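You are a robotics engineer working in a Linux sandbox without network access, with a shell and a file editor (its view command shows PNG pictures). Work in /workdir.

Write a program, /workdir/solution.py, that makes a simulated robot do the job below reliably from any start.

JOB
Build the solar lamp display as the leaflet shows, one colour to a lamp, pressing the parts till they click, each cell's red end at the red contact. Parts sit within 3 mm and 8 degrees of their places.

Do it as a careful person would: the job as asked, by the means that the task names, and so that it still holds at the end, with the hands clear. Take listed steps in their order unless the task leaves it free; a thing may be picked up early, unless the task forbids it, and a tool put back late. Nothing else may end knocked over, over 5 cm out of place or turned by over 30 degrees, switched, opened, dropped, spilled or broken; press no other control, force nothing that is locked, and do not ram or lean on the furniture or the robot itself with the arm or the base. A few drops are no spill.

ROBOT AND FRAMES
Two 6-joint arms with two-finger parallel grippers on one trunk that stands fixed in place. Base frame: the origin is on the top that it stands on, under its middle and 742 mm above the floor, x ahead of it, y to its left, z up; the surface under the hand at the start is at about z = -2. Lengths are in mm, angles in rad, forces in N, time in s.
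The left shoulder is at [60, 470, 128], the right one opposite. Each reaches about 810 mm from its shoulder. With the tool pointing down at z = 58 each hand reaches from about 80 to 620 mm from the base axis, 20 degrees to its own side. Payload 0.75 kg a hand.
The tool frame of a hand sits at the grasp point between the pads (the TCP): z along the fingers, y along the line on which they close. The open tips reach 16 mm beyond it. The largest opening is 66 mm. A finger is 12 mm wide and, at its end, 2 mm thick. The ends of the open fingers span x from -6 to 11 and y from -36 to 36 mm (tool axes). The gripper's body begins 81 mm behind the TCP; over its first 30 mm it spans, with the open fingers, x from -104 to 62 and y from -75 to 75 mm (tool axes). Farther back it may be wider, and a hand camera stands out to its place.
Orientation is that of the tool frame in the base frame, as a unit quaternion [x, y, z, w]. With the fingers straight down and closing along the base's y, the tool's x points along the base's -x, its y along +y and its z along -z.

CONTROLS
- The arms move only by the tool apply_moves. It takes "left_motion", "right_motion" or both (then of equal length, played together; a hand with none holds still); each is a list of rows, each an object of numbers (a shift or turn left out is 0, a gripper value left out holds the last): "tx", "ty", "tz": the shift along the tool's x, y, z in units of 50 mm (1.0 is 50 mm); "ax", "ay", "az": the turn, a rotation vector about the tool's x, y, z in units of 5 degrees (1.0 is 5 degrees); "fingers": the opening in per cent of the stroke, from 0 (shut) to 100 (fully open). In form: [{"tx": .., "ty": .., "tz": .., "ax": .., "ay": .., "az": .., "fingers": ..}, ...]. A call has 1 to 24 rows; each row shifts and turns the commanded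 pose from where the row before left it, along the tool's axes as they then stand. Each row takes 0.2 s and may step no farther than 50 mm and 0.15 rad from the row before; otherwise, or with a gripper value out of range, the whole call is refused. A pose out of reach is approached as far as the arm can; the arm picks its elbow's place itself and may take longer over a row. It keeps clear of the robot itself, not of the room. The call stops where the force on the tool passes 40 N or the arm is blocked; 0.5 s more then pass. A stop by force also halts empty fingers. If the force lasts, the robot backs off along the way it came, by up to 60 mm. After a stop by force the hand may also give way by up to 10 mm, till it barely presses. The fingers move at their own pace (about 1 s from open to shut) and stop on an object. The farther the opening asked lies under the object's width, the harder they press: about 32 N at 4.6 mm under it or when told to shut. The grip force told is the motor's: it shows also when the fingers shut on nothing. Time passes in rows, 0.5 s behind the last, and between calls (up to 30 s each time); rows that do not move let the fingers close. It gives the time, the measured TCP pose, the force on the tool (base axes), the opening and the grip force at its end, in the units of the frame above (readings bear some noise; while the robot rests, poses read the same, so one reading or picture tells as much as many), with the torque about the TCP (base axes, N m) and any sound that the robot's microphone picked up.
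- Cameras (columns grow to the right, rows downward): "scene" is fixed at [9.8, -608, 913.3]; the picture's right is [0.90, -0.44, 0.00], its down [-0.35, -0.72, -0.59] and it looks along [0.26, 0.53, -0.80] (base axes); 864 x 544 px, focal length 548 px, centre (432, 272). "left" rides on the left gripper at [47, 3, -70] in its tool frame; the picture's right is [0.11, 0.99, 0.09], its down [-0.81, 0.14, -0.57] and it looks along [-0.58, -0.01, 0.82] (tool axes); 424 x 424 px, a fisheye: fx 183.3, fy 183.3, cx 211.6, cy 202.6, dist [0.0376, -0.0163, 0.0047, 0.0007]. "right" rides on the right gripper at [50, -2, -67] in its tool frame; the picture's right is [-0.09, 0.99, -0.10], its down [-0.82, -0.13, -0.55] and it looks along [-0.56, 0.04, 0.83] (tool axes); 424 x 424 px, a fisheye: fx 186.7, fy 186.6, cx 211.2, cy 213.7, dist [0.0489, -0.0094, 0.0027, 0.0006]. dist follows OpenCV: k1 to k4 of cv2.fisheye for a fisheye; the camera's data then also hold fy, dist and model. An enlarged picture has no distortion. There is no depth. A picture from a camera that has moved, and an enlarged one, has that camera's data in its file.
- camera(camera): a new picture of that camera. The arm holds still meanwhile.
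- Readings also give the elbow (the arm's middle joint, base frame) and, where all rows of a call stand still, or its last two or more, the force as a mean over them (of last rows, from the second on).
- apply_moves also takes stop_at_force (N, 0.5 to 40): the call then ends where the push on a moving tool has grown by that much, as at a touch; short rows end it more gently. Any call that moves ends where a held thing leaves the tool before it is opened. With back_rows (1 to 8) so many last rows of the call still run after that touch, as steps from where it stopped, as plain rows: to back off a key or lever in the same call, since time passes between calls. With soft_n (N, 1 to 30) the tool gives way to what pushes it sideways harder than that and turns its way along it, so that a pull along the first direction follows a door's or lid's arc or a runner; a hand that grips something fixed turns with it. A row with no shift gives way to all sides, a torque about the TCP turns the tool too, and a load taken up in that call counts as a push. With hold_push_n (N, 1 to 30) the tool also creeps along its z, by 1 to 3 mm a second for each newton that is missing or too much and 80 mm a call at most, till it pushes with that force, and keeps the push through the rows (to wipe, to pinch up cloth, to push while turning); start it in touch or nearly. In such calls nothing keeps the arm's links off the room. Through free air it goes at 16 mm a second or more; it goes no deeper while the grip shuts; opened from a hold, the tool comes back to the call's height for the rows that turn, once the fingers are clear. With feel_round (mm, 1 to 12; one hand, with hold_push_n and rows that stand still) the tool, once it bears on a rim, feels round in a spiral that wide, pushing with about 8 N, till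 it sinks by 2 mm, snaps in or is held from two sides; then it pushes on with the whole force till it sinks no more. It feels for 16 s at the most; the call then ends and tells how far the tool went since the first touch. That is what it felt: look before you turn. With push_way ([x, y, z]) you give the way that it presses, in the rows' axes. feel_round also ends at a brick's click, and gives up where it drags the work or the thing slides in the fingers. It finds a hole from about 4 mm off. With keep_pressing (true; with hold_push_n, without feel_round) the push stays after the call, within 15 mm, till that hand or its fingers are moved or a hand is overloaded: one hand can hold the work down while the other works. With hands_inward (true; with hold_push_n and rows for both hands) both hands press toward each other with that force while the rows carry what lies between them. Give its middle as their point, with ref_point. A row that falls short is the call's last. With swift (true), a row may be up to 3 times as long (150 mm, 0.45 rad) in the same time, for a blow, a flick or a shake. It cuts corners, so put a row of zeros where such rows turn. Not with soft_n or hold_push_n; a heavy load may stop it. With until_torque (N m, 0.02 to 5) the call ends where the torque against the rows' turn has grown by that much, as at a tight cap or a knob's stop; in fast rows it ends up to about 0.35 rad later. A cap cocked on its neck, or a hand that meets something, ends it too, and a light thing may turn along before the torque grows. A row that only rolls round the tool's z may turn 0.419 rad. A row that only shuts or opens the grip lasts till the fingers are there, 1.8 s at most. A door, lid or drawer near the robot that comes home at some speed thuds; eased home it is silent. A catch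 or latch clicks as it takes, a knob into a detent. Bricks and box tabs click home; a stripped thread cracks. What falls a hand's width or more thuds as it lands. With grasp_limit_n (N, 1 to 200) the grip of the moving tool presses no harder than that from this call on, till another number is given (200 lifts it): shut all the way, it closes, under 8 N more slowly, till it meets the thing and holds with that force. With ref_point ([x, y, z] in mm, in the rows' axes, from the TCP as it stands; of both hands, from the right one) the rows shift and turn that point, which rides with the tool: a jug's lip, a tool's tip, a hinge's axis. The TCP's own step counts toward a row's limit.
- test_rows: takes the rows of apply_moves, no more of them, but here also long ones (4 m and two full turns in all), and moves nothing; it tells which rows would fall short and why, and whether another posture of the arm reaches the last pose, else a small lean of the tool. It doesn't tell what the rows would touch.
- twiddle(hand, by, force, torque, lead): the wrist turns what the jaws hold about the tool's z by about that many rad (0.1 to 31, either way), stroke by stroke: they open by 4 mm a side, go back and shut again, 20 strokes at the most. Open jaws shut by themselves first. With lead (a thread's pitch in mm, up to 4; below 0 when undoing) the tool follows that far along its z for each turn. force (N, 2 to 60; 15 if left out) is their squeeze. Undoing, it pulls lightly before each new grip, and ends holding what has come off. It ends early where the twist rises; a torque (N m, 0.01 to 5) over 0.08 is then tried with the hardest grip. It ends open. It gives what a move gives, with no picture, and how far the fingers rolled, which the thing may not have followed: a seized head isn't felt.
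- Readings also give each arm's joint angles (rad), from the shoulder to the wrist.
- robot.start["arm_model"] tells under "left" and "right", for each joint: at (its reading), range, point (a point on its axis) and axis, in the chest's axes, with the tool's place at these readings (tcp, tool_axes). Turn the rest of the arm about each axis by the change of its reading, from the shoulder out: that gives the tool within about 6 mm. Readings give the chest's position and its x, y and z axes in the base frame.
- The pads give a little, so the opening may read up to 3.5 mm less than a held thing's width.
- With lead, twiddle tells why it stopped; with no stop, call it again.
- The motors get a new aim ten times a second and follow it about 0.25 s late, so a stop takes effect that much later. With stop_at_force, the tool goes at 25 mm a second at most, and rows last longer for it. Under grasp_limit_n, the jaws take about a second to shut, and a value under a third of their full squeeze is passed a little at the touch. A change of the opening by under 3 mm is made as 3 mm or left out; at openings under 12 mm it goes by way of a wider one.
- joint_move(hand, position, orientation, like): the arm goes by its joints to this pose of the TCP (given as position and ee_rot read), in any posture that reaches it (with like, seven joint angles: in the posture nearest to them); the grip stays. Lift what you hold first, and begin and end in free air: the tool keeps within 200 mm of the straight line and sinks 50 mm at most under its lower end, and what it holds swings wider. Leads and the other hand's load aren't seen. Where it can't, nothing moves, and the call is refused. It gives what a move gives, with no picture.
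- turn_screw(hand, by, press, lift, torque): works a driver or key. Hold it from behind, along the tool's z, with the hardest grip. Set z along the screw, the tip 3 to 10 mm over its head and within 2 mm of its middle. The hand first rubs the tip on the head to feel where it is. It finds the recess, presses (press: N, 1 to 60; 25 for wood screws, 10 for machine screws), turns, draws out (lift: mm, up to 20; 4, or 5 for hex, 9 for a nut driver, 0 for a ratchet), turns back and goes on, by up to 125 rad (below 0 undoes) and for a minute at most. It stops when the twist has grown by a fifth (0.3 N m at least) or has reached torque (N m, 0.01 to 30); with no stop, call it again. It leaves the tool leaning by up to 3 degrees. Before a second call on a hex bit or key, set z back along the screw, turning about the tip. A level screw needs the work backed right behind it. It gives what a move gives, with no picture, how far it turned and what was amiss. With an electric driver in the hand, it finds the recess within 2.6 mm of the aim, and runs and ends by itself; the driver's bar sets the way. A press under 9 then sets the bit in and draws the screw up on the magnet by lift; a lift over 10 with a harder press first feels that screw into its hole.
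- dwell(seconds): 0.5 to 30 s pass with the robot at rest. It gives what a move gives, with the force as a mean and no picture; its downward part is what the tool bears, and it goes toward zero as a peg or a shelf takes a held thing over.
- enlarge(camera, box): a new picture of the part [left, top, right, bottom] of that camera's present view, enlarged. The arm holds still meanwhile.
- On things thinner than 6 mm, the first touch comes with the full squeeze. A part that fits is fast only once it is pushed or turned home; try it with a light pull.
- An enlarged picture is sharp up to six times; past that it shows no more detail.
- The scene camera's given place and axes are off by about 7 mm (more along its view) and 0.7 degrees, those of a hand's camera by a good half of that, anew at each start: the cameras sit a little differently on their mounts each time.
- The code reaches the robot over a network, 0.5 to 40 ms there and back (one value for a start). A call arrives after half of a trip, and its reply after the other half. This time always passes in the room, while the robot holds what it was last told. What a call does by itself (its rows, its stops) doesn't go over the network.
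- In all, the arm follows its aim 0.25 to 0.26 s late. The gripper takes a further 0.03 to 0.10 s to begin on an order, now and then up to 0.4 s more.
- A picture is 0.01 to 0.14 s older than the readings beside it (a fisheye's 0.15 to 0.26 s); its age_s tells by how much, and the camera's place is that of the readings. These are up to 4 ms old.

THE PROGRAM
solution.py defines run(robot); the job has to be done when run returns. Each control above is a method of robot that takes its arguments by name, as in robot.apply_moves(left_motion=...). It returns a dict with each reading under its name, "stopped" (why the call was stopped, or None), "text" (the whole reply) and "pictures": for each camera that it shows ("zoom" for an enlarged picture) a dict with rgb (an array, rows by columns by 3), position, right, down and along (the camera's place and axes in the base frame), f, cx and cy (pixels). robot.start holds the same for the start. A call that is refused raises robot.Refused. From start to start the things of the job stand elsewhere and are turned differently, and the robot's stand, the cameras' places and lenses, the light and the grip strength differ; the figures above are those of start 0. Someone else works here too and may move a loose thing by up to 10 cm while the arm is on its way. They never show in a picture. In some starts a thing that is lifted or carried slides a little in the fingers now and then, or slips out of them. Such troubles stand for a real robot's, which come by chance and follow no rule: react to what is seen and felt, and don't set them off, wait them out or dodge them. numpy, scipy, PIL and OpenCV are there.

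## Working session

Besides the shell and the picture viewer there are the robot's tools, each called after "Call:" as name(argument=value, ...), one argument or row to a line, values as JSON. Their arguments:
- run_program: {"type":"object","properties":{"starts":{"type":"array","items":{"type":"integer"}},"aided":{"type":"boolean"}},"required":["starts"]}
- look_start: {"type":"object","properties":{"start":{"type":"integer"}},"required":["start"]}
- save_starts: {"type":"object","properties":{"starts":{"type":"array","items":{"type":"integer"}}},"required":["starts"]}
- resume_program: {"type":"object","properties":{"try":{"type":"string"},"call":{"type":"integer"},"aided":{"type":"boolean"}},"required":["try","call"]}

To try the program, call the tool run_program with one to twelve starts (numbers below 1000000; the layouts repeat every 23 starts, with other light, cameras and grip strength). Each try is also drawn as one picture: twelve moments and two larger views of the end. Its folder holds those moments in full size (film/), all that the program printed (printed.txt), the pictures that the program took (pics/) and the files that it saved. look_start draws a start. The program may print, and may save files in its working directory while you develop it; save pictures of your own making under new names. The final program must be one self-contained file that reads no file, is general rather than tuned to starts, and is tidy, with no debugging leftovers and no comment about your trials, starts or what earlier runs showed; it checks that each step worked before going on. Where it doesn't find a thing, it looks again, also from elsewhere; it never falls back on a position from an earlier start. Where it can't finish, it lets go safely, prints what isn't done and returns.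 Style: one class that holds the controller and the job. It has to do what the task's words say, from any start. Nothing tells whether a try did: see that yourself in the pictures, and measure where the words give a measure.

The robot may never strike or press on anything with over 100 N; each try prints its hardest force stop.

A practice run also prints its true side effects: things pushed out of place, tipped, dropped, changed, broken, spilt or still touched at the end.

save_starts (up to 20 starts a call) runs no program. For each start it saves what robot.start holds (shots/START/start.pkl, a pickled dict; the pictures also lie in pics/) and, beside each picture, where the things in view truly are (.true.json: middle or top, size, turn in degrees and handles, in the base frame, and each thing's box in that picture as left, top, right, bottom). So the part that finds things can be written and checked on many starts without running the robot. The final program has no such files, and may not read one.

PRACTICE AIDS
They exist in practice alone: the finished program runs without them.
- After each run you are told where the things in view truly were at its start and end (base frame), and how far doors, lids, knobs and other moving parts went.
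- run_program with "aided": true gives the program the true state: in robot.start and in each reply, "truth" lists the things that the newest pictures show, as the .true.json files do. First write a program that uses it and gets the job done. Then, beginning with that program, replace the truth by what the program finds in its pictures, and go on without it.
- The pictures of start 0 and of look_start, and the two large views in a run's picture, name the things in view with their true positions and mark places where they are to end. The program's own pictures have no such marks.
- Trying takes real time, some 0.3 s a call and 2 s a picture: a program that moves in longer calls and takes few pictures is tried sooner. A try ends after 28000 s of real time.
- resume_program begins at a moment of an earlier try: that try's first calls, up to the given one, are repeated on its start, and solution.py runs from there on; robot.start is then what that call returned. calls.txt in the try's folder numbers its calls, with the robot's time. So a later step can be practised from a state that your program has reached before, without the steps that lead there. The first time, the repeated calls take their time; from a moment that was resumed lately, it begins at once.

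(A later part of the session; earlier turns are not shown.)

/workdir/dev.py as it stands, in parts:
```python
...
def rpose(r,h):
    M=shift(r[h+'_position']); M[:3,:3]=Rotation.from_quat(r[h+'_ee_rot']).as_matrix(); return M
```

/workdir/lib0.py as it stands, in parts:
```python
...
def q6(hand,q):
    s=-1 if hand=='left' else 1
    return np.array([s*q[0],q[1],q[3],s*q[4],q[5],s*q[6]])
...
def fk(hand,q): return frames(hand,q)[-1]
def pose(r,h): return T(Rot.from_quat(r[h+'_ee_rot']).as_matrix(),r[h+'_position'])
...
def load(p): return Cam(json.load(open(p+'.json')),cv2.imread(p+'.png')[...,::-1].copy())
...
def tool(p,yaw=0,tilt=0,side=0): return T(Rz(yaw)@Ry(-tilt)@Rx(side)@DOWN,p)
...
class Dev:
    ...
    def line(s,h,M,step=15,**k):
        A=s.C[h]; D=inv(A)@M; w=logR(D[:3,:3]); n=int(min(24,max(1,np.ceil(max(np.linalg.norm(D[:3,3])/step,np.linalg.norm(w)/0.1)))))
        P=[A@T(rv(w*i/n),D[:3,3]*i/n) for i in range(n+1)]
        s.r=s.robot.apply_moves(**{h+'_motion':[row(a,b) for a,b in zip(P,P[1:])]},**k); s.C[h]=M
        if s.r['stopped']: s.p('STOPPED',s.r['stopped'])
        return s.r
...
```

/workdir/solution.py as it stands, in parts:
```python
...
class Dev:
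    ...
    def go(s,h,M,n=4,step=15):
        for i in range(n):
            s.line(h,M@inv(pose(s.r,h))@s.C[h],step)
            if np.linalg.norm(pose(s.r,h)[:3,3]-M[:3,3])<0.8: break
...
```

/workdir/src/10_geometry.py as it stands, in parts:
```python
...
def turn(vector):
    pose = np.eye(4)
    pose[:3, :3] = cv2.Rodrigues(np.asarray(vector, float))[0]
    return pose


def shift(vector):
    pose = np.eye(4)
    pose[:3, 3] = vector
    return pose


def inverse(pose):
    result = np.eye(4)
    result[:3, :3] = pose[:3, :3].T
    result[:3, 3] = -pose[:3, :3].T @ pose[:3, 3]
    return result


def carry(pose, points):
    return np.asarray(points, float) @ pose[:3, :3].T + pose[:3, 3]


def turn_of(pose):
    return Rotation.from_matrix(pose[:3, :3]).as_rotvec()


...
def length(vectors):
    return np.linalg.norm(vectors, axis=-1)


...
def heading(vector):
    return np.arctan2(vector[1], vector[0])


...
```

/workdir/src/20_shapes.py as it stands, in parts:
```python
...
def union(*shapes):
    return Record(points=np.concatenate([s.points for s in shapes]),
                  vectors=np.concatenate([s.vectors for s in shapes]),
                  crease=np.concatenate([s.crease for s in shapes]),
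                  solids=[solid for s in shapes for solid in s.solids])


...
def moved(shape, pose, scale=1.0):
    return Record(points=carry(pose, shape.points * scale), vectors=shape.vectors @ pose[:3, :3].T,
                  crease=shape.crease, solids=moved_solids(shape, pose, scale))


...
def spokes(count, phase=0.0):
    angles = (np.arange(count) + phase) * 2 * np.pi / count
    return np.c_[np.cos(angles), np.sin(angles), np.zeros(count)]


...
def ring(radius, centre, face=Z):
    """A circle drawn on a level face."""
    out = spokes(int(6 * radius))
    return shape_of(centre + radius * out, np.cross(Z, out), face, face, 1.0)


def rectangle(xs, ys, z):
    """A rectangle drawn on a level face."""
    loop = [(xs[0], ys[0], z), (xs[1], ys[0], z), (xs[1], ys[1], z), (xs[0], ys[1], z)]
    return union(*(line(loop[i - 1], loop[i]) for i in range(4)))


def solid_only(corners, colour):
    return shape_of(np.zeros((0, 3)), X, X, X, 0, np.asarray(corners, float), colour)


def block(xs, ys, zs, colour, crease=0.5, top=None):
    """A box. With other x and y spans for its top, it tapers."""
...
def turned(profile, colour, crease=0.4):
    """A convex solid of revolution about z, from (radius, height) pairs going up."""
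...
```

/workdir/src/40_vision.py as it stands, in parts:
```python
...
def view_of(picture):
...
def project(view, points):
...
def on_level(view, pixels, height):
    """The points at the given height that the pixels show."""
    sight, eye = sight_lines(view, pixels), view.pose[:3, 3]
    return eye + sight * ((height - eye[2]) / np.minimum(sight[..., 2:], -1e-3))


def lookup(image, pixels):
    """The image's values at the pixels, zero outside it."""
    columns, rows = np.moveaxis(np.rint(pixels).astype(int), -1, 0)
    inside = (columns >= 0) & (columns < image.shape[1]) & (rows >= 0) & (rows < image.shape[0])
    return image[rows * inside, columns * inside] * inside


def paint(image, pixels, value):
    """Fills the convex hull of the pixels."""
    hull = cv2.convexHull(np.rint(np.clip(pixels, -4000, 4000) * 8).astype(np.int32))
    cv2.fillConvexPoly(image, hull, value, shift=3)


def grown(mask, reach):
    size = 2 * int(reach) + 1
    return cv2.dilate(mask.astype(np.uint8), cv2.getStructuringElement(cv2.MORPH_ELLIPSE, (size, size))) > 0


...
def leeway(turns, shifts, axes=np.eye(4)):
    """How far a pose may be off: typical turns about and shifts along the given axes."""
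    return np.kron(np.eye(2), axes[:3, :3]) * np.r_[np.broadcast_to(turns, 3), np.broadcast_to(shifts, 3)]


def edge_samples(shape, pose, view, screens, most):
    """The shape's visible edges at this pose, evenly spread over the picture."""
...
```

View /workdir/v/a.png

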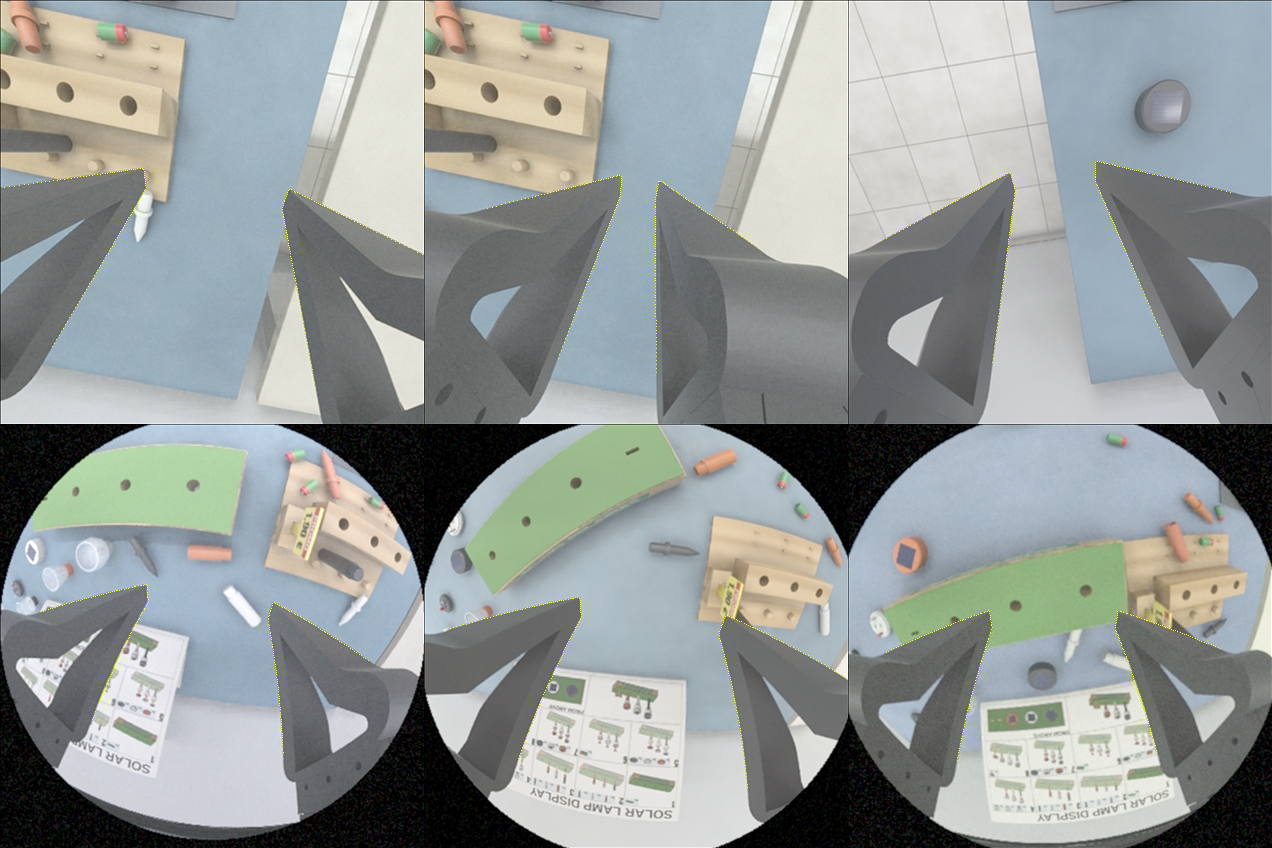

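```bash
cd /workdir
cat > src/30_catalogue.py <<'E'
# ---------------------------------------------------------------- the things of the job
# Sizes are nominal; their common scale is measured on the stand. A part's z axis points up in
# the built lamp, but a cell's points to its red end.

COLOURS = ('orange', 'white', 'black')
STEPS = ('spike', 'tube', 'lens', 'head', 'cell', 'lid')
STAND_TOP = 58
HOLES = (-125, -35, 55)
SLOT = 135.5
RACK_TOP = 8
TUBE_LENGTHS = {'orange': 64, 'white': 82, 'black': 100}
GLASSES = {'orange': [(14, 20), (25, 52), (25, 58)],
           'white': [(14, 20), (23, 25.6), (28, 40), (26.5, 50), (25, 58)],
           'black': [(22, 20), (25, 23.7), (25, 58)]}


def part_shape(kind, colour):
    if kind == 'spike':
        return union(turned([(1.5, 0), (7.45, 20), (7.45, 50)], colour), turned([(11, 50), (11, 56)], colour),
                     turned([(8, 56), (8, 77), (5.9, 80)], colour))
    if kind == 'tube':
        top = TUBE_LENGTHS[colour]
        return union(turned([(11, 0), (11, top - 14)], colour), ring(9.5, 0 * Z, -Z),
                     turned([(8.95, top - 14), (8.95, top - 2.2), (7.3, top)], colour))
    if kind == 'lens':
        return union(turned([(14.1, 0), (14.1, 20)], colour), turned(GLASSES[colour], 'glass', 1), ring(22, 58 * Z))
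    if kind == 'head':
        return union(turned([(20, 0), (22, 2), (22, 5.7)], colour), turned([(28, 5.7), (28, 11.6)], colour),
                     turned([(24.6, 11.6), (24.6, 14.7), (23.4, 16)], colour),
                     block((14.7, 17.6), (-5, 5), (16, 27), 'red'), block((-17.6, -14.7), (-5, 5), (16, 27), None),
                     block((-4, 4), (7.4, 10.1), (16, 20), colour), block((-4, 4), (-10.1, -7.4), (16, 20), colour))
    if kind == 'cell':
        return union(turned([(6.2, 0), (7, 0.8), (7, 19.1)], 'green', 1),
                     turned([(7, 19.1), (7, 26.2), (6.2, 27)], 'red'), turned([(3, 27), (3, 28)], None))
    if kind == 'lid':
        return union(turned([(28.5, 0), (28.5, 21), (26.5, 23)], colour), rectangle((-17, 17), (-17, 17), 23.3),
                     solid_only(list(itertools.product((-17, 17), (-17, 17), (23, 23.3))), 'panel'))
    return union(block((-7.8, 7.8), (-2, 2), (0, 52), 'yellow'), block((-30, 30), (-2, 2), (52, 90), 'yellow'))


def stand_shape():
    return union(block((-180, 180), (-55, 55), (0, 56.4), 'wood'),
                 block((-178.3, 178.3), (-53.8, 53.8), (56.4, STAND_TOP), 'green'),
                 *(ring(8, x * X + STAND_TOP * Z) for x in HOLES),
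                 rectangle((SLOT - 8.6, SLOT + 8.6), (-2.7, 2.7), STAND_TOP))


def rack_shape():
    rows = (-39, 21, 81)
    return union(block((-89.5, 89.5), (-112, 112), (0, RACK_TOP), 'wood'),
                 block((-29.2, 10.5), (-68.8, 110.7), (RACK_TOP, 61.6), 'wood'),
                 block((-4.4, 55.2), (-110.8, -84.7), (RACK_TOP, 35.4), 'wood'),
                 *(ring(8.4, np.array([-9.3, y, 61.6])) for y in rows),
                 *(moved(turned([(6.8, RACK_TOP), (6.8, 22.6)], 'wood'), shift([59.3, y, 0])) for y in rows))


E
cat > src/35_arm.py <<'E'
# ---------------------------------------------------------------- the arm and its hand

UPPER_ARM, FOREARM, HAND = np.array([59.55, 0, 300]), 300, 199.75
JOINTS = ((0 * Z, Z), (0 * Z, Y), (UPPER_ARM, Y), (FOREARM * Z, Z), (0 * Z, Y), (HAND * Z, Z))
LOWEST, HIGHEST = np.array([[-2.6, -1.5, 0.4, -2.95, 0.3, -2.97], [2.6, 1.15, 3.0, 2.95, 2.12, 2.97]])
STIFFNESS = np.array([250, 275, 220, 45, 90, 20]) * 1e3
FRICTION = np.array([5, 4.5, 4.5, 4.5, 5.5, 7]) * 1e-3
WIDEST = 66
TIP = np.array([3.7, 0, 16.2])
# Cross sections of a finger: height along the tool, span in x, span in y beyond half the gap.
FINGER = ((16.2, (-1.4, 8.8), (0, 0.9)), (-32.6, (-19.1, 18.4), (4.9, 22.9)),
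          (-45.6, (-23.8, 29), (6.25, 28)), (-60, (-29, 36), (4, 28)))


def link_frames(shoulder, postures):
    """The poses of the six links; the last is the tool's."""
    frame, frames = shift(shoulder), []
    for (offset, axis), angles in zip(JOINTS, np.moveaxis(postures, -1, 0)):
        cross = np.zeros((4, 4))
        cross[:3, :3] = np.cross(np.eye(3), axis)
        frame = frame @ (shift(offset) + np.multiply.outer(np.sin(angles), cross)
                         + np.multiply.outer(1 - np.cos(angles), cross @ cross))
        frames.append(frame)
    return frames


def postures_for(shoulder, poses):
    """The joint angles that put the tool at the poses; a pose out of reach gives a straight arm."""
    x, y, z = np.moveaxis(poses[..., :3, 3] - HAND * poses[..., :3, 2] - shoulder, -1, 0)
    span, upper, crank = np.sqrt(x * x + y * y + z * z), length(UPPER_ARM), heading(UPPER_ARM[[2, 0]])

    def corner(a, b, opposite):
        return np.arccos(np.clip((a * a + b * b - opposite * opposite) / (2 * a * b), -1, 1))

    postures = np.zeros(span.shape + (6,))
    postures[..., 0] = np.arctan2(y, x)
    postures[..., 1] = np.arccos(z / span) - corner(upper, span, FOREARM) - crank
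    postures[..., 2] = np.pi - corner(upper, FOREARM, span) + crank
    wrist = link_frames(shoulder, postures)[2][..., :3, :3].swapaxes(-1, -2) @ poses[..., :3, :3]
    postures[..., 3] = np.arctan2(wrist[..., 1, 2], wrist[..., 0, 2])
    postures[..., 4] = np.arccos(wrist[..., 2, 2].clip(-1, 1))
    postures[..., 5] = np.arctan2(wrist[..., 2, 1], -wrist[..., 2, 0])
    return postures


def strain(postures):
    """A cost that grows near the joints' limits and is infinite beyond them."""
    slack = np.minimum(postures - LOWEST, HIGHEST - postures) / (0.3, 0.3, 0.6, 0.5, 0.4, 0.2)
    return np.where(slack.min(-1) < 0, np.inf, (np.maximum(1 - slack, 0) ** 2).sum(-1))


def bending(frames, place, force):
    """How far a force at this place turns the soft joints."""
    torques = [(np.cross(place - frame[..., :3, 3], force) * (frame[..., :3, :3] @ axis)).sum(-1)
               for frame, (_, axis) in zip(frames, JOINTS)]
    return np.stack(torques, -1) / STIFFNESS


def lead(postures, ways):
    """How far the command has to lie ahead of joints that turn these ways, for weight and friction."""
    frames = link_frames(0 * Z, postures)
    elbow, wrist, hand = frames[2][..., :3, 3], frames[3][..., :3, 3], (frames[5] @ (-10, 0, -95, 1))[..., :3]
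    sag = (bending(frames, elbow, -6.5 * Z) * (np.arange(6) < 2) + bending(frames, wrist, -6 * Z)
           + bending(frames, hand, -7 * Z))
    return (FRICTION + 0.4 * np.abs(sag)) * ways - sag


def finger_sections(gap, heights):
    """The four corners of both fingers at each height, in the tool frame."""
    known = np.array([[(x, y + gap / 2, z) for x in xs for y in ys] for z, xs, ys in FINGER[::-1]])
    corners = np.apply_along_axis(lambda values: np.interp(heights, known[:, 0, 2], values), 0, known)
    return np.array([corners, corners * (1, -1, 1)])


def finger_outline(gap):
    """The edges of the fingers that their own camera sees against the background."""
    return union(*(line(start, end, X) for tip, middle, base in finger_sections(gap, [s[0] for s in FINGER[:3]])
                   for start, end in ((tip[0], tip[2]), (tip[3], middle[3]), (tip[0], base[0]))))


def hand_balls(gap):
    """Balls that cover the hand: centre in the tool frame, radius and the clearance wished for."""
    corners = finger_sections(gap, [16, 9, 0, -12, -28, -45, -60]).reshape(-1, 3)
    fingers = np.c_[corners, np.zeros(len(corners)), np.interp(corners[:, 2], (-45, 16), (18, 4))]
    rail = [(0, y, -93, 27, 18) for y in (-56, -28, 0, 28, 56)]
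    camera = [(53, 0, -79, 16, 16), (40, 0, -105, 20, 16)]
    bracket = [(x, 0, -123, 27, 18) for x in (-40, -66, -92)]
    wrist = [(0, 0, z, 36, 20) for z in (-125, -160, -200)]
    return np.vstack([fingers, rail, camera, bracket, wrist])


def hull_of(corners, pose=np.eye(4), rounded=False):
    """An obstacle: the box, or the cylinder along z, that holds the corners of a thing at this pose."""
    low, high = np.min(corners, 0), np.max(corners, 0)
    return Record(frame=inverse(pose @ shift((low + high) / 2)), half=(high - low) / 2, rounded=rounded)


def distance_to(hull, points):
    local = np.abs(carry(hull.frame, points))
    if hull.rounded:
        local[..., 0], local[..., 1] = np.hypot(local[..., 0], local[..., 1]), 0
    beyond = local - hull.half
    return length(np.maximum(beyond, 0)) + np.minimum(beyond.max(-1), 0)


def room_for(shoulder, postures, balls, hulls):
    """For each posture the least clearance of arm and hand, as a share of that wished for."""
    frames = link_frames(shoulder, postures)
    elbow, wrist = frames[2][:, None, :3, 3], frames[3][:, None, :3, 3]
    hand = balls[:, :3] @ frames[5][:, :3, :3].swapaxes(1, 2) + frames[5][:, None, :3, 3]
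    own = np.full(hand.shape[:2], np.inf)
    for start, end in ((shoulder, elbow), (elbow, elbow + 0.72 * (wrist - elbow))):
        share = ((hand - start) * (end - start)).sum(-1, keepdims=True) / length(end - start)[..., None] ** 2
        own = np.minimum(own, length(start + share.clip(0, 1) * (end - start) - hand) - 28)
    centres = np.hstack([hand, elbow + np.linspace(0.2, 0.85, 4)[:, None] * (wrist - elbow)])
    radii, wishes = np.vstack([balls[:, 3:], [(35, 30)] * 4]).T
    nearest = np.pad(own, ((0, 0), (0, 4)), constant_values=np.inf)
    middles = centres.mean(0)
    reach = length(centres - middles).max(0) + radii + 6 * wishes
    for hull in hulls:
        near = distance_to(hull, middles) < reach
        nearest[:, near] = np.minimum(nearest[:, near], distance_to(hull, centres[:, near]))
    return ((nearest - radii) / wishes).min(1)


E
export OPENBLAS_NUM_THREADS=1; python - <<'E'
from dev import *
import lib0
q=np.random.default_rng(0).uniform(LOWEST,HIGHEST,(2000,6)); q[:,1]=abs(q[:,1])*.5
t=time.time(); F=link_frames(np.array([60,470,128.]),q); p=postures_for(np.array([60,470,128.]),F[-1]); print(time.time()-t,np.abs(p-q).max(),np.abs(F[-1][5]-lib0.fk('left',q[5])).max())
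for r in (200,300,400,500,560):
    q=postures_for(np.array([0,0,128.]),lib0.tool([r,0,60])); print(r,q,lead(q,0)*1e3,lead(q,1)*1e3-lead(q,0)*1e3,strain(q))
E
```

```text
0.0038633346557617188 4.3298697960381105e-15 1.1368683772161603e-13
200 [ 0.   -0.35  2.52  0.    0.97  0.  ] [  0.    -8.6  -14.9    0.    -0.78   0.  ] [ 5.    7.94 10.46  4.5   5.81  7.  ] 0.04338030545858801
300 [ 0.   -0.02  2.19  0.    0.97  0.  ] [  0.   -15.68 -14.94   0.    -0.78   0.  ] [ 5.   10.77 10.48  4.5   5.81  7.  ] 0.0
400 [0.   0.26 1.8  0.   1.08 0.  ] [  0.   -22.38 -15.93   0.    -0.78   0.  ] [ 5.   13.45 10.87  4.5   5.81  7.  ] 0.0
500 [0.   0.57 1.29 0.   1.27 0.  ] [  0.   -28.93 -17.27   0.    -0.78   0.  ] [ 5.   16.07 11.41  4.5   5.81  7.  ] 0.0
560 [0.   0.83 0.83 0.   1.48 0.  ] [  0.   -32.9  -17.97   0.    -0.78   0.  ] [ 5.   17.66 11.69  4.5   5.81  7.  ] 0.07657798015590027
```

```bash
cd /workdir; export OPENBLAS_NUM_THREADS=1; python - <<'E'
from dev import *
import lib0
for s in range(12):
    r=pickle.load(open('shots/%d/start.pkl'%s,'rb'))
    o=[]
    for h in('left','right'):
        E=inverse(rpose(r,h))@lib0.fk(h,lib0.q6(h,r[h+'_joint angles'])); o+=[r['arm_model'][h]['point'][1],r[h+'_position'],E[:3,3].round(1)]
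    print(r['chest position'],*o)
E
cat e4.py | head -50; head -c 1500 runs/009_start0/log.txt
```

```text
[0.3, 0.0, 128.0] [60.0, 470.0, 0.0] [355.5, 220.2, 231.7] [ 0.1  0.  -0.1] [60.0, -470.0, 0.0] [342.5, -77.0, 230.3] [ 0.5  0.4 -0.6]
[-0.1, -0.0, 127.8] [60.0, 470.0, 0.0] [350.3, 41.0, 227.9] [ 0.5 -0.1 -0. ] [60.0, -470.0, 0.0] [269.5, -229.9, 320.8] [ 0.  -0.2 -0.4]
[-0.2, 0.1, 127.9] [60.0, 470.0, 0.0] [286.3, 28.5, 228.8] [-0.4  0.4 -0.4] [60.0, -470.0, 0.0] [295.1, -195.5, 283.4] [ 0.4  0.3 -0.2]
[-0.0, -0.1, 128.2] [60.0, 470.0, 0.0] [346.1, 66.2, 223.1] [-0.1  0.4  0.2] [60.0, -470.0, 0.0] [352.6, -223.0, 224.5] [-0.6 -0.  -0.1]
[-0.0, -0.1, 128.2] [60.0, 470.0, 0.0] [327.6, 130.9, 227.3] [ 0.3  0.2 -0.1] [60.0, -470.0, 0.0] [326.4, -132.2, 250.8] [-0.1  0.1 -0. ]
[0.1, -0.1, 128.0] [60.0, 470.0, 0.0] [282.1, 62.1, 264.8] [ 0.4  0.1 -0. ] [60.0, -470.0, 0.0] [351.9, -225.1, 226.6] [0.3 0.2 0.5]
[-0.1, 0.1, 128.1] [60.0, 470.0, 0.0] [287.5, 9.9, 228.7] [ 0.4 -0.4  0.3] [60.0, -470.0, 0.0] [275.1, -223.9, 316.4] [ 0.2 -0.  -0.4]
[-0.1, -0.2, 127.9] [60.0, 470.0, 0.0] [336.9, 102.6, 251.0] [-0.5  0.2  1. ] [60.0, -470.0, 0.0] [305.9, -175.5, 263.8] [-0.3 -0.2 -0.1]
[-0.1, -0.0, 127.9] [60.0, 470.0, 0.0] [286.8, 208.9, 298.7] [-0.4 -0.1  0.4] [60.0, -470.0, 0.0] [285.6, -17.6, 222.4] [ 0.2  0.2 -0.1]
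[-0.0, 0.0, 128.1] [60.0, 470.0, 0.0] [339.2, 95.6, 230.5] [ 0.5  0.  -0.1] [60.0, -470.0, 0.0] [308.6, -170.8, 276.8] [-0.   0.  -0.4]
[0.1, 0.0, 127.9] [60.0, 470.0, 0.0] [369.6, 264.4, 228.7] [ 0.2  0.2 -0.1] [60.0, -470.0, 0.0] [347.0, -51.2, 226.3] [0.5 0.  0.1]
[0.0, 0.1, 127.9] [60.0, 470.0, 0.0] [335.0, 111.1, 224.1] [-0.1  0.6  0.2] [60.0, -470.0, 0.0] [308.0, -172.5, 254.1] [0.2 0.4 0.4]
def exp(d,robot):
    d.jm('right',tool([200,-640,300],-0.8))
    h='left'
    M=tool([273,130,130],-1,0)
    def rep(t):
        q=d.q(h); d.p(t,d.C[h][2,3].round(1),np.array(d.r[h+'_position'])-d.C[h][:3,3],d.r[h+'_force'],((ik(h,d.C[h])-q)*1000).round())
    d.jm(h,M); rep('jm')
    for dz in [-20,20,20,-20,4,4,4,4,-4,-4,-4,-4,0,0,80,-80]:
        d.line(h,T(p=[0,0,dz])@d.C[h]); rep(dz)
    d.r=robot.dwell(seconds=5); rep('dw')
    d.grip(h,0); rep('grip')
    for dz in [-60,-20,-10,10,20,20,-10,-10]:
        d.line(h,T(p=[0,0,dz])@d.C[h]); rep(dz)
    d.r=robot.apply_moves(left_motion=[{}]*12,hold_push_n=20); rep('push'); d.p(d.extra())
    for dz in [20,20,-10,-10]:
        d.line(h,T(p=[0,0,dz])@d.C[h]); rep(dz)
jm 130.0 [ 1.4  1.5 -2.3] [-0.5, -1.1, 3.7] [-6. -6.  1.  2. -5. -1.]
-20 110.0 [ 1.   1.9 -2.1] [-0.1, -1.0, 2.7] [-6. -6.  1.  2. -6. -1.]
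20 130.0 [ -0.7   4.6 -14.9] [0.3, 0.4, -4.2] [ -6. -26. -16.   2.   2.  -1.]
20 150.0 [ -0.6   4.4 -16.4] [1.2, -0.7, -4.0] [ -6. -28. -20.   2.   4.  -1.]
-20 130.0 [ 1.1  1.4 -4.1] [1.6, -2.3, 2.1] [ -6. -12.   1.   2.  -5.  -1.]
4 134.0 [ 0.8  2.3 -8.1] [0.5, -0.6, -0.1] [ -6. -16.  -8.   2.   1.  -1.]
4 138.0 [ -0.7   4.8 -12. ] [-1.4, 2.1, -3.6] [ -6. -19. -17.   2.   1.  -1.]
4 142.0 [ -0.8   4.8 -13.6] [-1.5, 1.6, -3.0] [ -6. -22. -18.   2.   2.  -1.]
4 146.0 [ -0.7   4.8 -15.4] [0.2, 1.0, -3.3] [ -6. -25. -20.   2.   3.  -1.]
-4 142.0 [  0.2   3.3 -11.4] [1.4, -1.5, -0.6] [ -6. -22. -11.   2.  -2.  -1.]
-4 138.0 [ 0.9  1.9 -8. ] [3.3, -4.1, 1.2] [ -6. -19.  -3.   2.  -2.  -1.]
-4 134.0 [ 1.2  2.  -6.3] [1.9, -3.5, 1.5] [ -6. -16.  -3.   2.  -2.  -1.]
-4 130.0 [ 0.7  2.2 -5.1] [2.2, -3.3, 1.9] [ -6. -12.  -2.   2.  -5.  -2.]
0 130.0 [ 0.7  2.2 -5.2] [0.6, -3.0, 2.3] [ -6. -12.  -2.   2.  -3.  -2.]
0 130.0 [ 0.7  2.2 -5.2] [1.8, -3.1, 1.4] [ -6. -12.  -2.   2.  -3.  -2.]
80 210.0 [  0.6   3.  -16.5] [0.3, -0.1, -3.9] [ -6. -24. -23.   2.   5.  -2.]
-80 130.0 [ 1.3  1.6 -3.3] [1.6, -0.3, 2.3] [-6. -8. -1.  2. -3. -2.]
dw 130.0 [ 1.3  1.6 -3.6] [1.6, -0.3, 3.0] [-6. -8. -1.  2. -1. -2.]
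grip 130.0 [ 0.3  2.  -5.1] [-0.2, 0.5, 1.5] [-4. -8. -6.  2.  0.  1.]
-60 70.0 [0.5 1.4 4.6] [-1.3, 2.7, 18.7] [ -4.   5.   8.   2. -23.  -1.]
STOP
```

```bash
cd /workdir; export OPENBLAS_NUM_THREADS=1; cat > dev.py <<'E'
import glob,pickle,json,time,sys,os
_src=''.join(open(_f).read() for _f in sorted(glob.glob('/workdir/src/*.py')))
open('/tmp/all.py','w').write(_src)
def LOG(*a): print(*a)
def KEEP(*a,**k): pass
exec(compile(_src,'/tmp/all.py','exec'))
np.set_printoptions(precision=2,suppress=True,linewidth=170)
def loadv(p):
    d=json.load(open(p+'.json')); d['rgb']=cv2.imread(p+'.png')[...,::-1].copy(); return view_of(d)
def tile(ims,cols):
    h=max(i.shape[0] for i in ims);w=max(i.shape[1] for i in ims)
    M=np.zeros(((len(ims)+cols-1)//cols*h,cols*w,3),np.uint8)
    for k,i in enumerate(ims): M[k//cols*h:k//cols*h+i.shape[0],k%cols*w:k%cols*w+i.shape[1]]=i
    return M
def draw(view,items,size=424,crop=True,text='',gamma=0.8):
    P=[project(view,edge_samples(s,p,view,(),900)[0]) for s,p in items]
    H,W=view.rgb.shape[:2]; A=np.vstack(P) if P else np.zeros((0,2))
    if crop and len(A): lo,hi=A.min(0),A.max(0); c=(lo+hi)/2; r=(hi-lo).max()*0.58+5; w=h=size; k=size/(2*r)
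    else: c=np.array([W,H])/2-.5; k=size/H; w,h=int(W*k),size
    M=np.array([[k,0,w/2-k*c[0]],[0,k,h/2-k*c[1]]])
    src=(255*(view.rgb[...,::-1]/255)**gamma); src[~view.usable,0]+=50
    im=cv2.warpAffine(src.clip(0,255).astype(np.uint8),M,(w,h),flags=cv2.INTER_CUBIC)
    for i,p in enumerate(P):
        for u in (p@M[:,:2].T+M[:,2]).round().astype(int):
            if 0<=u[0]<w and 0<=u[1]<h: im[u[1],u[0]]=[(0,255,255),(255,0,255),(0,255,0)][i%3]
    cv2.putText(im,text,(3,12),0,0.45,(0,0,255),1)
    return im
def rpose(r,h):
    M=shift(r[h+'_position']); M[:3,:3]=Rotation.from_quat(r[h+'_ee_rot']).as_matrix(); return M
def ortho(v,o,a,b,na,nb,step):
    A,B=np.meshgrid(np.arange(na)*step,np.arange(nb)*step); p=project(v,np.array(o)+A[...,None]*a+B[...,None]*b).astype(np.float32)
    im=cv2.remap((255*(v.rgb[...,::-1]/255)**.6).astype(np.uint8),p[...,0],p[...,1],cv2.INTER_LINEAR); k=int(100/step); im[::k,::3]=(0,255,255); im[::3,::k]=(0,255,255); return im
E
python - <<'E'
from dev import *
ims=[]
for s in (0,1,5,8):
    v=loadv('shots/%d/pics/000_scene'%s); ims.append(ortho(v,[900,900,-3],-Y,-X,720,440,2.5))
v=loadv('shots/5/pics/000_scene'); ims.insert(2,ortho(v,[-500,0,900],X,-Z,560,400,2.5))
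v=loadv('shots/7/pics/000_scene'); ims.append(ortho(v,[-500,0,900],X,-Z,560,400,2.5))
cv2.imwrite('v/a.png',tile(ims,3)[:,:2000])
E
```

```text
(no output)
```

View /workdir/v/a.png

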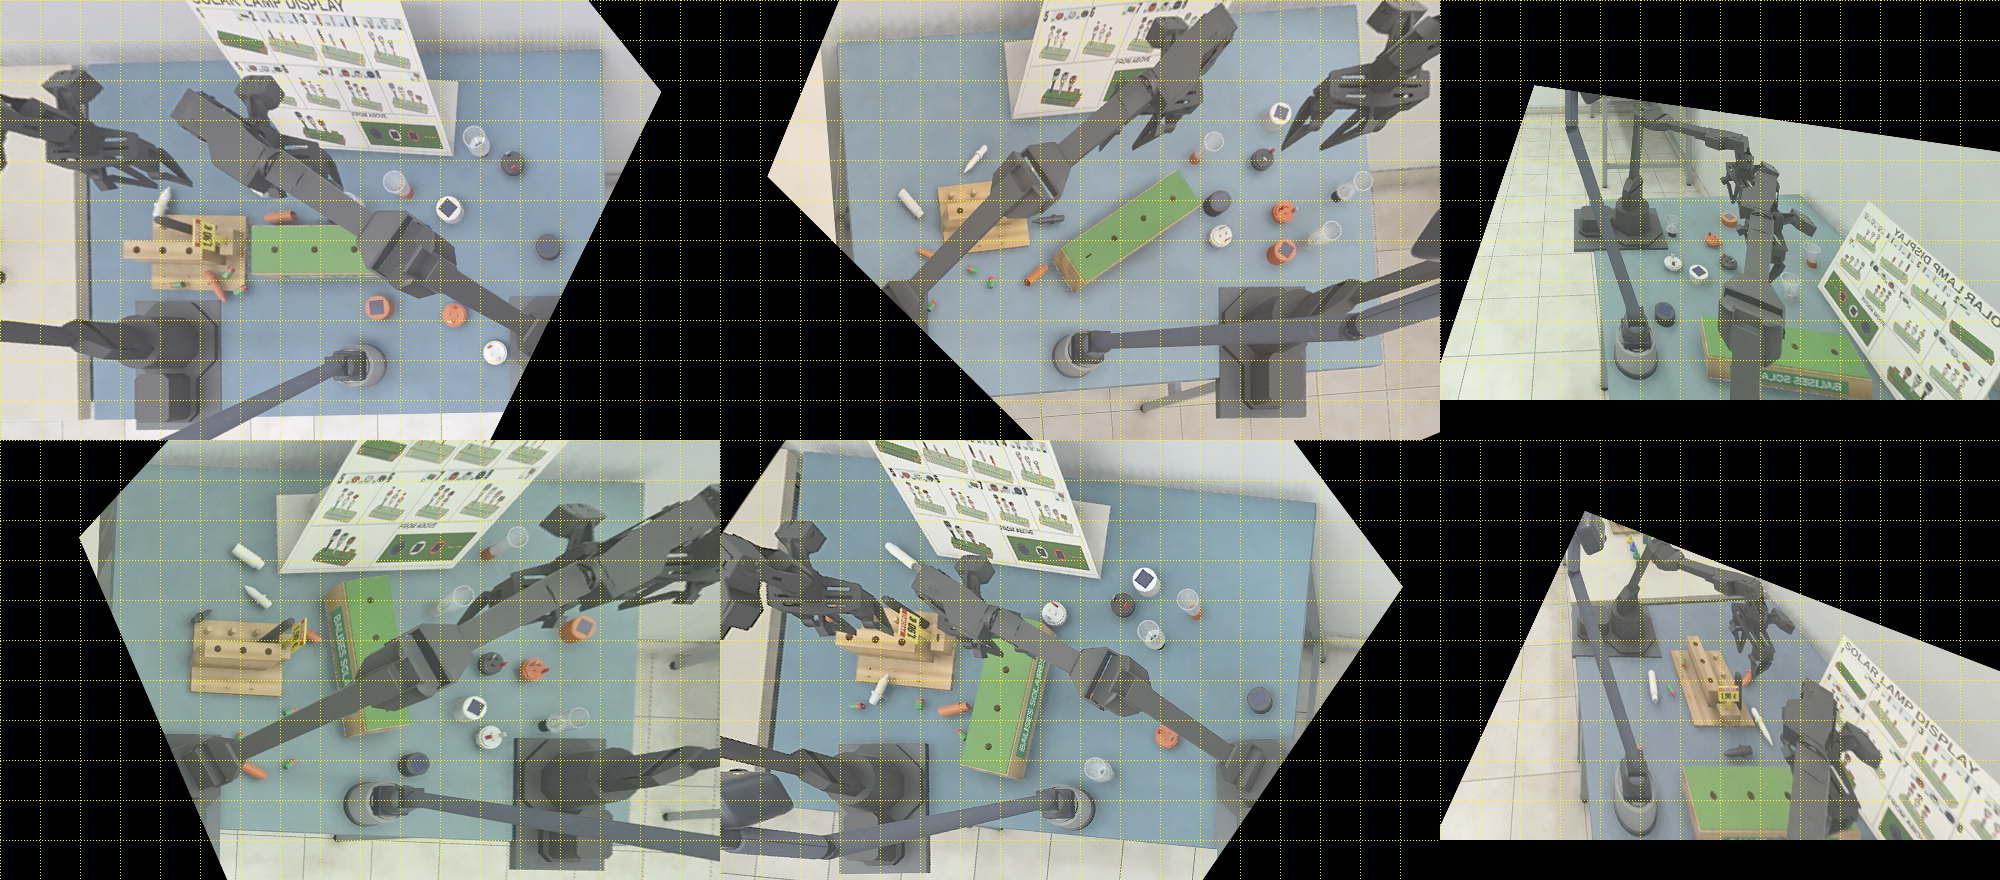

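```bash
cd /workdir; export OPENBLAS_NUM_THREADS=1; cat > src/45_colours.py <<'E'
def tints(view):
    """Per pixel the logarithms of red over green, of blue over green and of the brightness."""
    red, green, blue = np.moveaxis(np.log(cv2.GaussianBlur(view.rgb.astype(np.float32), (0, 0), 0.8) + 6), -1, 0)
    return red - green, blue - green, (red + green + blue) / 3


def largest_patch(mask):
    """The pixels of the mask's largest connected patch."""
    labels = cv2.connectedComponents(cv2.morphologyEx(mask.astype(np.uint8), cv2.MORPH_OPEN, np.ones((3, 3))))[1]
    return np.argwhere(labels == 1 + np.bincount(labels.ravel(), minlength=2)[1:].argmax())[:, ::-1]


E
cat > src/60_motion.py <<'E'
# ---------------------------------------------------------------- the controller and the job

class LampBuilder:
    def __init__(self, robot):
        self.robot = robot
        self.reading = robot.start
        self.arms = [self.new_arm('left', 1), self.new_arm('right', -1)]
        self.scale = 1.0
        self.table = -5.0
        self.stand = self.rack = self.leaflet = None
        self.parts = []
        self.surveyed = False

    def new_arm(self, name, side):
        arm = Record(name=name, side=side, shoulder=np.array([60, side * 470, 128.0]), offsets=np.zeros(6),
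                     mount=np.eye(4), ways=np.zeros(6), load=None, parked=False)
        arm.aim = self.posture(arm)
        arm.camera = view_of(self.reading['pictures'][name])
        arm.mount = inverse(self.tool(arm)) @ arm.camera.pose
        return arm

    # ------------------------------------------------------------ readings

    def ask(self, control, **arguments):
        reply = getattr(self.robot, control)(**arguments)
        self.reading = {**self.reading, **reply}
        return reply

    def read_posture(self, arm):
        pose = shift(self.reading[arm.name + '_position'])
        pose[:3, :3] = Rotation.from_quat(self.reading[arm.name + '_ee_rot']).as_matrix()
        return postures_for(arm.shoulder, pose)

    def posture(self, arm):
        return self.read_posture(arm) + arm.offsets

    def tool(self, arm):
        return link_frames(arm.shoulder, self.posture(arm))[5]

    def gap(self, arm):
        return self.reading[arm.name + '_finger_gap']

    # ------------------------------------------------------------ obstacles

    def obstacles(self, arm, ignored=()):
        hulls = [hull_of([(-900, -1500, -100), (1500, 1500, self.table)]),
                 hull_of([(740, -1500, 0), (1500, 1500, 1500)]),
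                 hull_of([(-60, -60, 0), (60, 60, 110)], rounded=True),
                 hull_of([(-35, -35, 0), (35, 35, 900)], turn(-16 * DEG * Y), True)]
        for each in self.arms:
            foot = shift(each.shoulder * (1, 1, 0))
            hulls += [hull_of([(-210, -110, -20), (105, 110, 2)], foot), hull_of([(-200, -70, 0), (0, 70, 80)], foot),
                      hull_of([(-72, -72, 0), (72, 72, 85)], foot, True),
                      hull_of([(-55, -55, 0), (55, 55, 160 if each is arm else 500)], foot, True)]
        if not self.surveyed:
            hulls.append(hull_of([(-100, -800, 0), (900, 800, 125)]))
        if self.leaflet is None:
            hulls.append(hull_of([(540, -330, 0), (900, 330, 270)]))
        return hulls

    def rate(self, arm, poses, balls, ignored=()):
        """The postures for these tool poses, and a cost that is infinite where the arm can't go."""
        postures = postures_for(arm.shoulder, poses)
        costs = strain(postures)
        possible = np.isfinite(costs)
        if possible.any():
            room = room_for(arm.shoulder, postures[possible], balls, self.obstacles(arm, ignored))
            costs[possible] += np.where(room > 0.2, 4 * np.maximum(1 - room, 0) ** 2, np.inf)
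        return postures, costs

    # ------------------------------------------------------------ moving

    def drive(self, arm, aims, **options):
        """Takes the command through these joint angles. Tells whether it got to the end."""
        aims = paced(arm.shoulder, np.vstack([arm.aim, aims]), 45, keep=True)
        for first in range(0, len(aims), 24):
            batch = aims[first:first + 24]
            poses = link_frames(arm.shoulder, np.vstack([arm.aim, batch]))[5]
            steps = [inverse(before) @ after for before, after in zip(poses, poses[1:])]
            rows = [dict(zip(('tx', 'ty', 'tz', 'ax', 'ay', 'az'),
                             np.r_[step[:3, 3] / 50, turn_of(step) / (5 * DEG)].tolist())) for step in steps]
            reply = self.ask('apply_moves', **{arm.name + '_motion': rows}, **options)
            if reply['stopped']:
                LOG('STOPPED', arm.name, reply['stopped'])  #D
                arm.aim = self.read_posture(arm)
                return False
            arm.aim = batch[-1]
        KEEP('drive', name=arm.name, aim=arm.aim, ways=arm.ways, q=self.read_posture(arm), n=len(aims), r={k: v for k, v in reply.items() if k.startswith(arm.name)})  #D
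        return True

    def glide(self, arm, postures, bend=0, **options):
        """Takes the arm through these postures, with the lead that its soft joints need."""
        ways = []
        for step in np.diff(np.vstack([self.posture(arm), postures]), axis=0):
            arm.ways = np.clip(arm.ways + step / 0.0012, -1, 1)
            ways.append(arm.ways)
        return self.drive(arm, postures - arm.offsets + lead(postures, np.array(ways)) + bend, **options)

    def settle(self, arm, pose, point=TIP, tolerance=0.5):
        """In free air, corrects the tool till this point of it is where the pose wants it."""
        for _ in range(6):
            KEEP('settle', k=_, miss=carry(self.tool(arm), point) - carry(pose, point), dq=self.posture(arm) - postures_for(arm.shoulder, pose))  #D
            if length(carry(self.tool(arm), point) - carry(pose, point)) < tolerance:
                break
            arm.aim = self.read_posture(arm) + lead(self.posture(arm), arm.ways)
            self.glide(arm, postures_for(arm.shoulder, pose[None]))

    def route(self, arm, goal):
        """The postures of a short way to the goal with ample room, lifting the hand where needed."""
        start, hulls, balls = self.posture(arm), self.obstacles(arm), self.balls(arm)
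        best, least = None, np.inf
        rises = sorted(itertools.product((0, 60, 150, 280, 450), repeat=2), key=sum)
        for (first, last), span in itertools.product(rises, (555, 450)):
            corners = [start, raised(start, first, span), raised(goal, last, span), goal]
            path = paced(arm.shoulder, np.array(corners), 14)
            room = room_for(arm.shoulder, path, balls, hulls)
            ramp = 0.3 * np.arange(len(path))
            wanted = np.minimum(2.5, np.minimum(room[0] + ramp, room[-1] + ramp[::-1]))
            cost = len(path) + 100 * np.max(wanted - room) + 1000 * (room.min() < min(0.2, room[0] - 0.1))
            if cost < least:
                best, least = corners, cost
            if cost < len(path) + 2:
                break
        if least > 1000:
            raise RuntimeError('no free way for the %s arm' % arm.name)
        path = paced(arm.shoulder, np.array(best), 38)
        padded = np.vstack([start, start, path, goal, goal])
        return (padded[:-2] + padded[1:-1] + padded[2:]) / 3

    def balls(self, arm):
        """The hand and its load as they travel, when all of it needs the same room."""
        balls = hand_balls(self.gap(arm))
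        balls[:, 4] = 15
        return balls

    def travel(self, arm, goal):
        for other in self.arms:
            if other is not arm:
                self.park(other)
        arm.parked = False
        if not self.glide(arm, self.route(arm, goal)):
            raise RuntimeError('the %s arm was stopped on its way' % arm.name)

    def park(self, arm):
        if not arm.parked:
            arm.parked = self.glide(arm, self.route(arm, np.array([arm.side * 0.75, -0.3, 1.65, 0, 1.75, 0])))

    def grip(self, arm, gap):
        self.ask('apply_moves', **{arm.name + '_motion': [{'fingers': float(min(100 * gap / WIDEST, 100))}]})

E
cat >> src/35_arm.py <<'E'
def paced(shoulder, corners, stride, keep=False):
    """Postures on from the first corner, with the hand moving a stride at most between them."""
    fine = np.linspace(corners[:-1], corners[1:], 9)
    poses = link_frames(shoulder, fine)[5]
    change = np.diff(poses, axis=0)
    turning = np.maximum(length(length(change[..., :3, :3])) / np.sqrt(2), np.abs(fine[1] - fine[0]).max(-1))
    efforts = 8 * np.maximum(length(change[..., :3, 3]), 320 * turning).max(0) / stride + 1e-6
    marks = np.r_[0, np.cumsum(np.ceil(efforts) if keep else efforts)]
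    stops = np.linspace(0, marks[-1], int(np.ceil(marks[-1])) + 1)[1:]
    return np.array([np.interp(stops, marks, joint) for joint in corners.T]).T


def raised(posture, rise, span):
    """The posture with the wrist higher up, and drawn in to within a span of the shoulder."""
    if not rise:
        return posture
    wrist = link_frames(0 * Z, posture)[3][:3, 3]
    height = min(wrist[2] + rise, span - 100)
    out = np.clip(length(wrist[:2]), 230, np.sqrt(span ** 2 - height ** 2))
    shoulder, elbow = postures_for(0 * Z, shift([out, 0, height + HAND]))[1:3]
    pitch = posture[4] + (posture[1] + posture[2] - shoulder - elbow) * np.cos(posture[3])
    return np.array([posture[0], shoulder, elbow, posture[3], np.clip(pitch, 0.5, 1.6), posture[5]])


E
cat > src/62_looking.py <<'E'
    # ------------------------------------------------------------ looking

    def picture(self, arm, points=None):
        """A view from the hand's camera, enlarged to show these points if there are any."""
        tool = self.tool(arm)
        arm.camera.pose = tool @ arm.mount
        if points is None:
            view = view_of(self.ask('camera', camera=arm.name)['pictures'][arm.name])
            view.usable &= length(np.indices(view.usable.shape).T - view.centre) < 1.1 * view.focal[0]
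        else:
            pixels = project(arm.camera, points).clip(15, arm.camera.rgb.shape[0] - 15)
            box = np.r_[pixels.min(0) - 5, pixels.max(0) + 5]
            view = view_of(self.ask('enlarge', camera=arm.name, box=box.tolist())['pictures']['zoom'])
            view.box = box  #D
        view.pose = arm.camera.pose
        fingers = np.zeros(view.usable.shape, np.uint8)
        for sections in carry(tool, finger_sections(self.gap(arm), np.linspace(16.2, -60, 14))):
            for pair in zip(sections, sections[1:]):
                paint(fingers, project(view, np.vstack(pair)), 1)
        view.usable &= ~grown(fingers, 3 + view.focal[0] / 150)
        return view

    def face(self, point, distance, lean, arms=None, earlier=()):
        """Brings a camera to this distance from the point, by about that lean from straight above.

        It prefers postures unlike the earlier ones. Gives the arm that it took.
        """
        gaze = inverse(shift([50, 0, -68]) @ turn(-8 * DEG * Y))
        grid = np.array(list(itertools.product(np.arange(12) * 30 * DEG, lean + np.array([-15, 0, 15, 30]) * DEG,
                                               (0.85, 1, 1.3), np.arange(12) * 30 * DEG)))
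        poses = np.tile(np.eye(4), (len(grid), 1, 1))
        poses[:, :3, :3] = Rotation.from_euler('ZYZ', grid[:, [0, 1, 3]] + (0, np.pi, 0)).as_matrix()
        poses[:, :3, 3] = point - poses[:, :3, 2] * distance * grid[:, [2]]
        choices = []
        for arm in arms or self.arms:
            postures, costs = self.rate(arm, poses @ gaze, self.balls(arm) + (0, 0, 0, 15, 15))
            costs += (3 * (grid[:, 1] - lean)) ** 2 + (3 * (grid[:, 2] - 1)) ** 2 + 0.3 * arm.parked
            costs += 0.08 * length(postures - self.posture(arm))
            for posture in earlier:
                costs += 1.5 * np.exp(-length((postures - posture) * (2, 2, 1, 1, 1, 0.5)) ** 2)
            choices.append((costs.min(), arm, postures[costs.argmin()]))
        cost, arm, posture = min(choices, key=lambda choice: choice[0])
        if not np.isfinite(cost):
            raise RuntimeError('no camera gets there')
        self.travel(arm, posture)
        return arm

    def mount_camera(self, arm):
        """Corrects the camera's place on the hand by the outline of the fingers in its picture."""
        tool, outline = self.tool(arm), finger_outline(self.gap(arm))
        view = self.picture(arm, carry(tool, outline.points[outline.points[:, 2] > -15]))
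        view.usable[:] = True
        found = fit(outline, [view], tool, leeway(0.4 * DEG, 5), guesses=4000)
        LOG('mount', arm.name, round(found.score, 2), (inverse(found.pose) @ tool)[:3, 3], turn_of(inverse(found.pose) @ tool) / DEG)  #D
        if found.score > 0.6:
            arm.mount = inverse(found.pose) @ view.pose
        return found.score > 0.6

    def spot_stand(self, view):
        """Finds the stand by its green top. Its holes tell which way round it is."""
        redness, blueness, light = tints(view)
        pixels = largest_patch((redness < -0.15) & (blueness < -0.35) & view.usable)
        if len(pixels) < 500:
            return None
        places = on_level(view, pixels, self.table + STAND_TOP * self.scale)
        centre, sides, angle = cv2.minAreaRect(places[:, :2].astype(np.float32))
        pose = shift([*centre, self.table]) @ turn((angle + 90 * (sides[1] > sides[0])) * DEG * Z)
        shape = moved(stand_shape(), np.eye(4), self.scale)
        fits = [fit(shape, [view], pose @ turn(way * Z), leeway(3 * DEG, (15, 15, 25)), guesses=3000)
                for way in (0, np.pi)]
        holes = self.scale * (np.outer(HOLES, X) + STAND_TOP * Z)
        found = min(fits, key=lambda each: lookup(light, project(view, carry(each.pose, holes))).sum())
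        LOG('stand', centre, sides, [round(f.score, 2) for f in fits], found.pose[:3, 3], heading(found.pose[:, 0]) / DEG)  #D
        return found

E
cat > tail.py <<'E'

import pickle, time, traceback
np.set_printoptions(precision=2, suppress=True, linewidth=170)
_log = open('log.txt', 'w'); _keep = open('keep.pkl', 'wb'); _B = []
def LOG(*a):
    print('%6.1f #%d' % (_B[0].reading['t'], _B[0].calls) if _B else '', *a, file=_log, flush=True)
def _slim(v):
    if isinstance(v, Record) and hasattr(v, 'rgb'):
        return Record(**{**vars(v), 'edges': None, 'colours': None})
    if isinstance(v, list): return [_slim(x) for x in v]
    return v
def KEEP(tag, **k):
    pickle.dump((tag, _B[0].calls, {n: _slim(v) for n, v in k.items()}), _keep); _keep.flush()
_ask = LampBuilder.ask
def _counted(self, control, **k):
    self.calls += 1
    r = _ask(self, control, **k)
    extra = [l for l in r['text'].split('\n') if l.strip() and not l.startswith(('left_', 'right_', 'chest', 't:', 'truth'))]
    if extra and control not in ('enlarge', 'camera'): LOG('   says:', ' | '.join(extra)[:300])
    if 'truth' in r and r['truth']: self.truth = r['truth']
    return r
LampBuilder.ask = _counted; LampBuilder.calls = 0
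def run(robot):
    b = LampBuilder(robot); _B[:] = [b]; t0 = time.time(); c0 = time.process_time()
    try: exp(b) if 'exp' in globals() else b.work()
    except BaseException: LOG(traceback.format_exc()); raise
    finally: LOG('real', round(time.time() - t0), 'cpu', round(time.process_time() - c0))
E
cat > x1.py <<'E'
def exp(b):
    for arm in b.arms:
        b.face(np.array([320,0,50.]),400,10*DEG,[arm]); b.mount_camera(arm)
        v=b.picture(arm); f=b.spot_stand(v); c=carry(f.pose,[0,0,58]); E=[]
        for k in range(9):
            if k: b.face(carry(f.pose,[(-50,0,50)[k%3],0,58]),(220,300)[k%2],(10,30,40)[k%3]*DEG,[arm],E); v=b.picture(arm)
            E.append(b.posture(arm)); KEEP('cal',name=arm.name,view=v,q=b.read_posture(arm),mount=arm.mount,ways=arm.ways)
            if k in(2,4,6,8):
                b.settle(arm,shift([2,-1,3])@b.tool(arm),tolerance=0.3)
        if arm.name=='left':
            P=np.array([640,0,120.]); b.face(P,430,35*DEG,[arm]); KEEP('leaf',view=b.picture(arm,P+np.array(list(itertools.product((0,),(-260,260),(-160,160))))),fish=b.picture(arm))
        for y in ((0,270,540) if arm.name=='left' else (-270,-540)):
            for x in (190,500):
                P=np.array([x,y,0.]); b.face(P,450,10*DEG,[arm]); KEEP('tile',name=arm.name,q=b.read_posture(arm),mount=arm.mount,P=P,view=b.picture(arm,P+200*spokes(12)))
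E
cat > mk.sh <<'E'
#!/bin/bash
# mk.sh [experiment.py]  -> development solution.py
cd /workdir; cat src/*.py $1 tail.py > solution.py; python -m py_compile solution.py
E
chmod +x mk.sh; cat > fake.py <<'E'
# kinematic dry run: no physics, start pictures only
from dev import *
class Fake:
    class Refused(Exception): pass
    def __init__(s,n):
        s.start=pickle.load(open('shots/%d/start.pkl'%n,'rb')); s.r=dict(s.start); s.P={h:rpose(s.r,h) for h in('left','right')}; s.t=0
    def apply_moves(s,**k):
        for h in s.P:
            for r in k.get(h+'_motion',[]):
                t=np.array([r.get(a,0) for a in('tx','ty','tz')])*50; a=np.array([r.get(a,0) for a in('ax','ay','az')])*5*DEG
                assert length(t)<=50 and length(a)<=.15,(t,a)
                s.P[h]=s.P[h]@shift(t)@turn(a); s.t+=.2
                if 'fingers' in r: s.r[h+'_finger_gap']=r['fingers']*.66
            s.r[h+'_position']=s.P[h][:3,3]; s.r[h+'_ee_rot']=Rotation.from_matrix(s.P[h][:3,:3]).as_quat()
        s.t+=.5; s.r['t']=s.t; return dict(s.r)
    def camera(s,camera): return dict(s.r)
    def enlarge(s,camera,box): return {'pictures':{'zoom':s.start['pictures'][camera]}}
if __name__=='__main__':
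    exec(open(sys.argv[1]).read()); r=Fake(0); t=time.time(); exp(LampBuilder(r)); print(r.t,time.time()-t)
E
python fake.py x1.py; ./mk.sh x1.py
```

```text
Traceback (most recent call last):
  File "/workdir/fake.py", line 19, in <module>
    exec(open(sys.argv[1]).read()); r=Fake(0); t=time.time(); exp(LampBuilder(r)); print(r.t,time.time()-t)
                                                              ~~~^^^^^^^^^^^^^^^^
  File "<string>", line 3, in exp
  File "/tmp/all.py", line 828, in face
    raise RuntimeError('no camera gets there')
RuntimeError: no camera gets there
```

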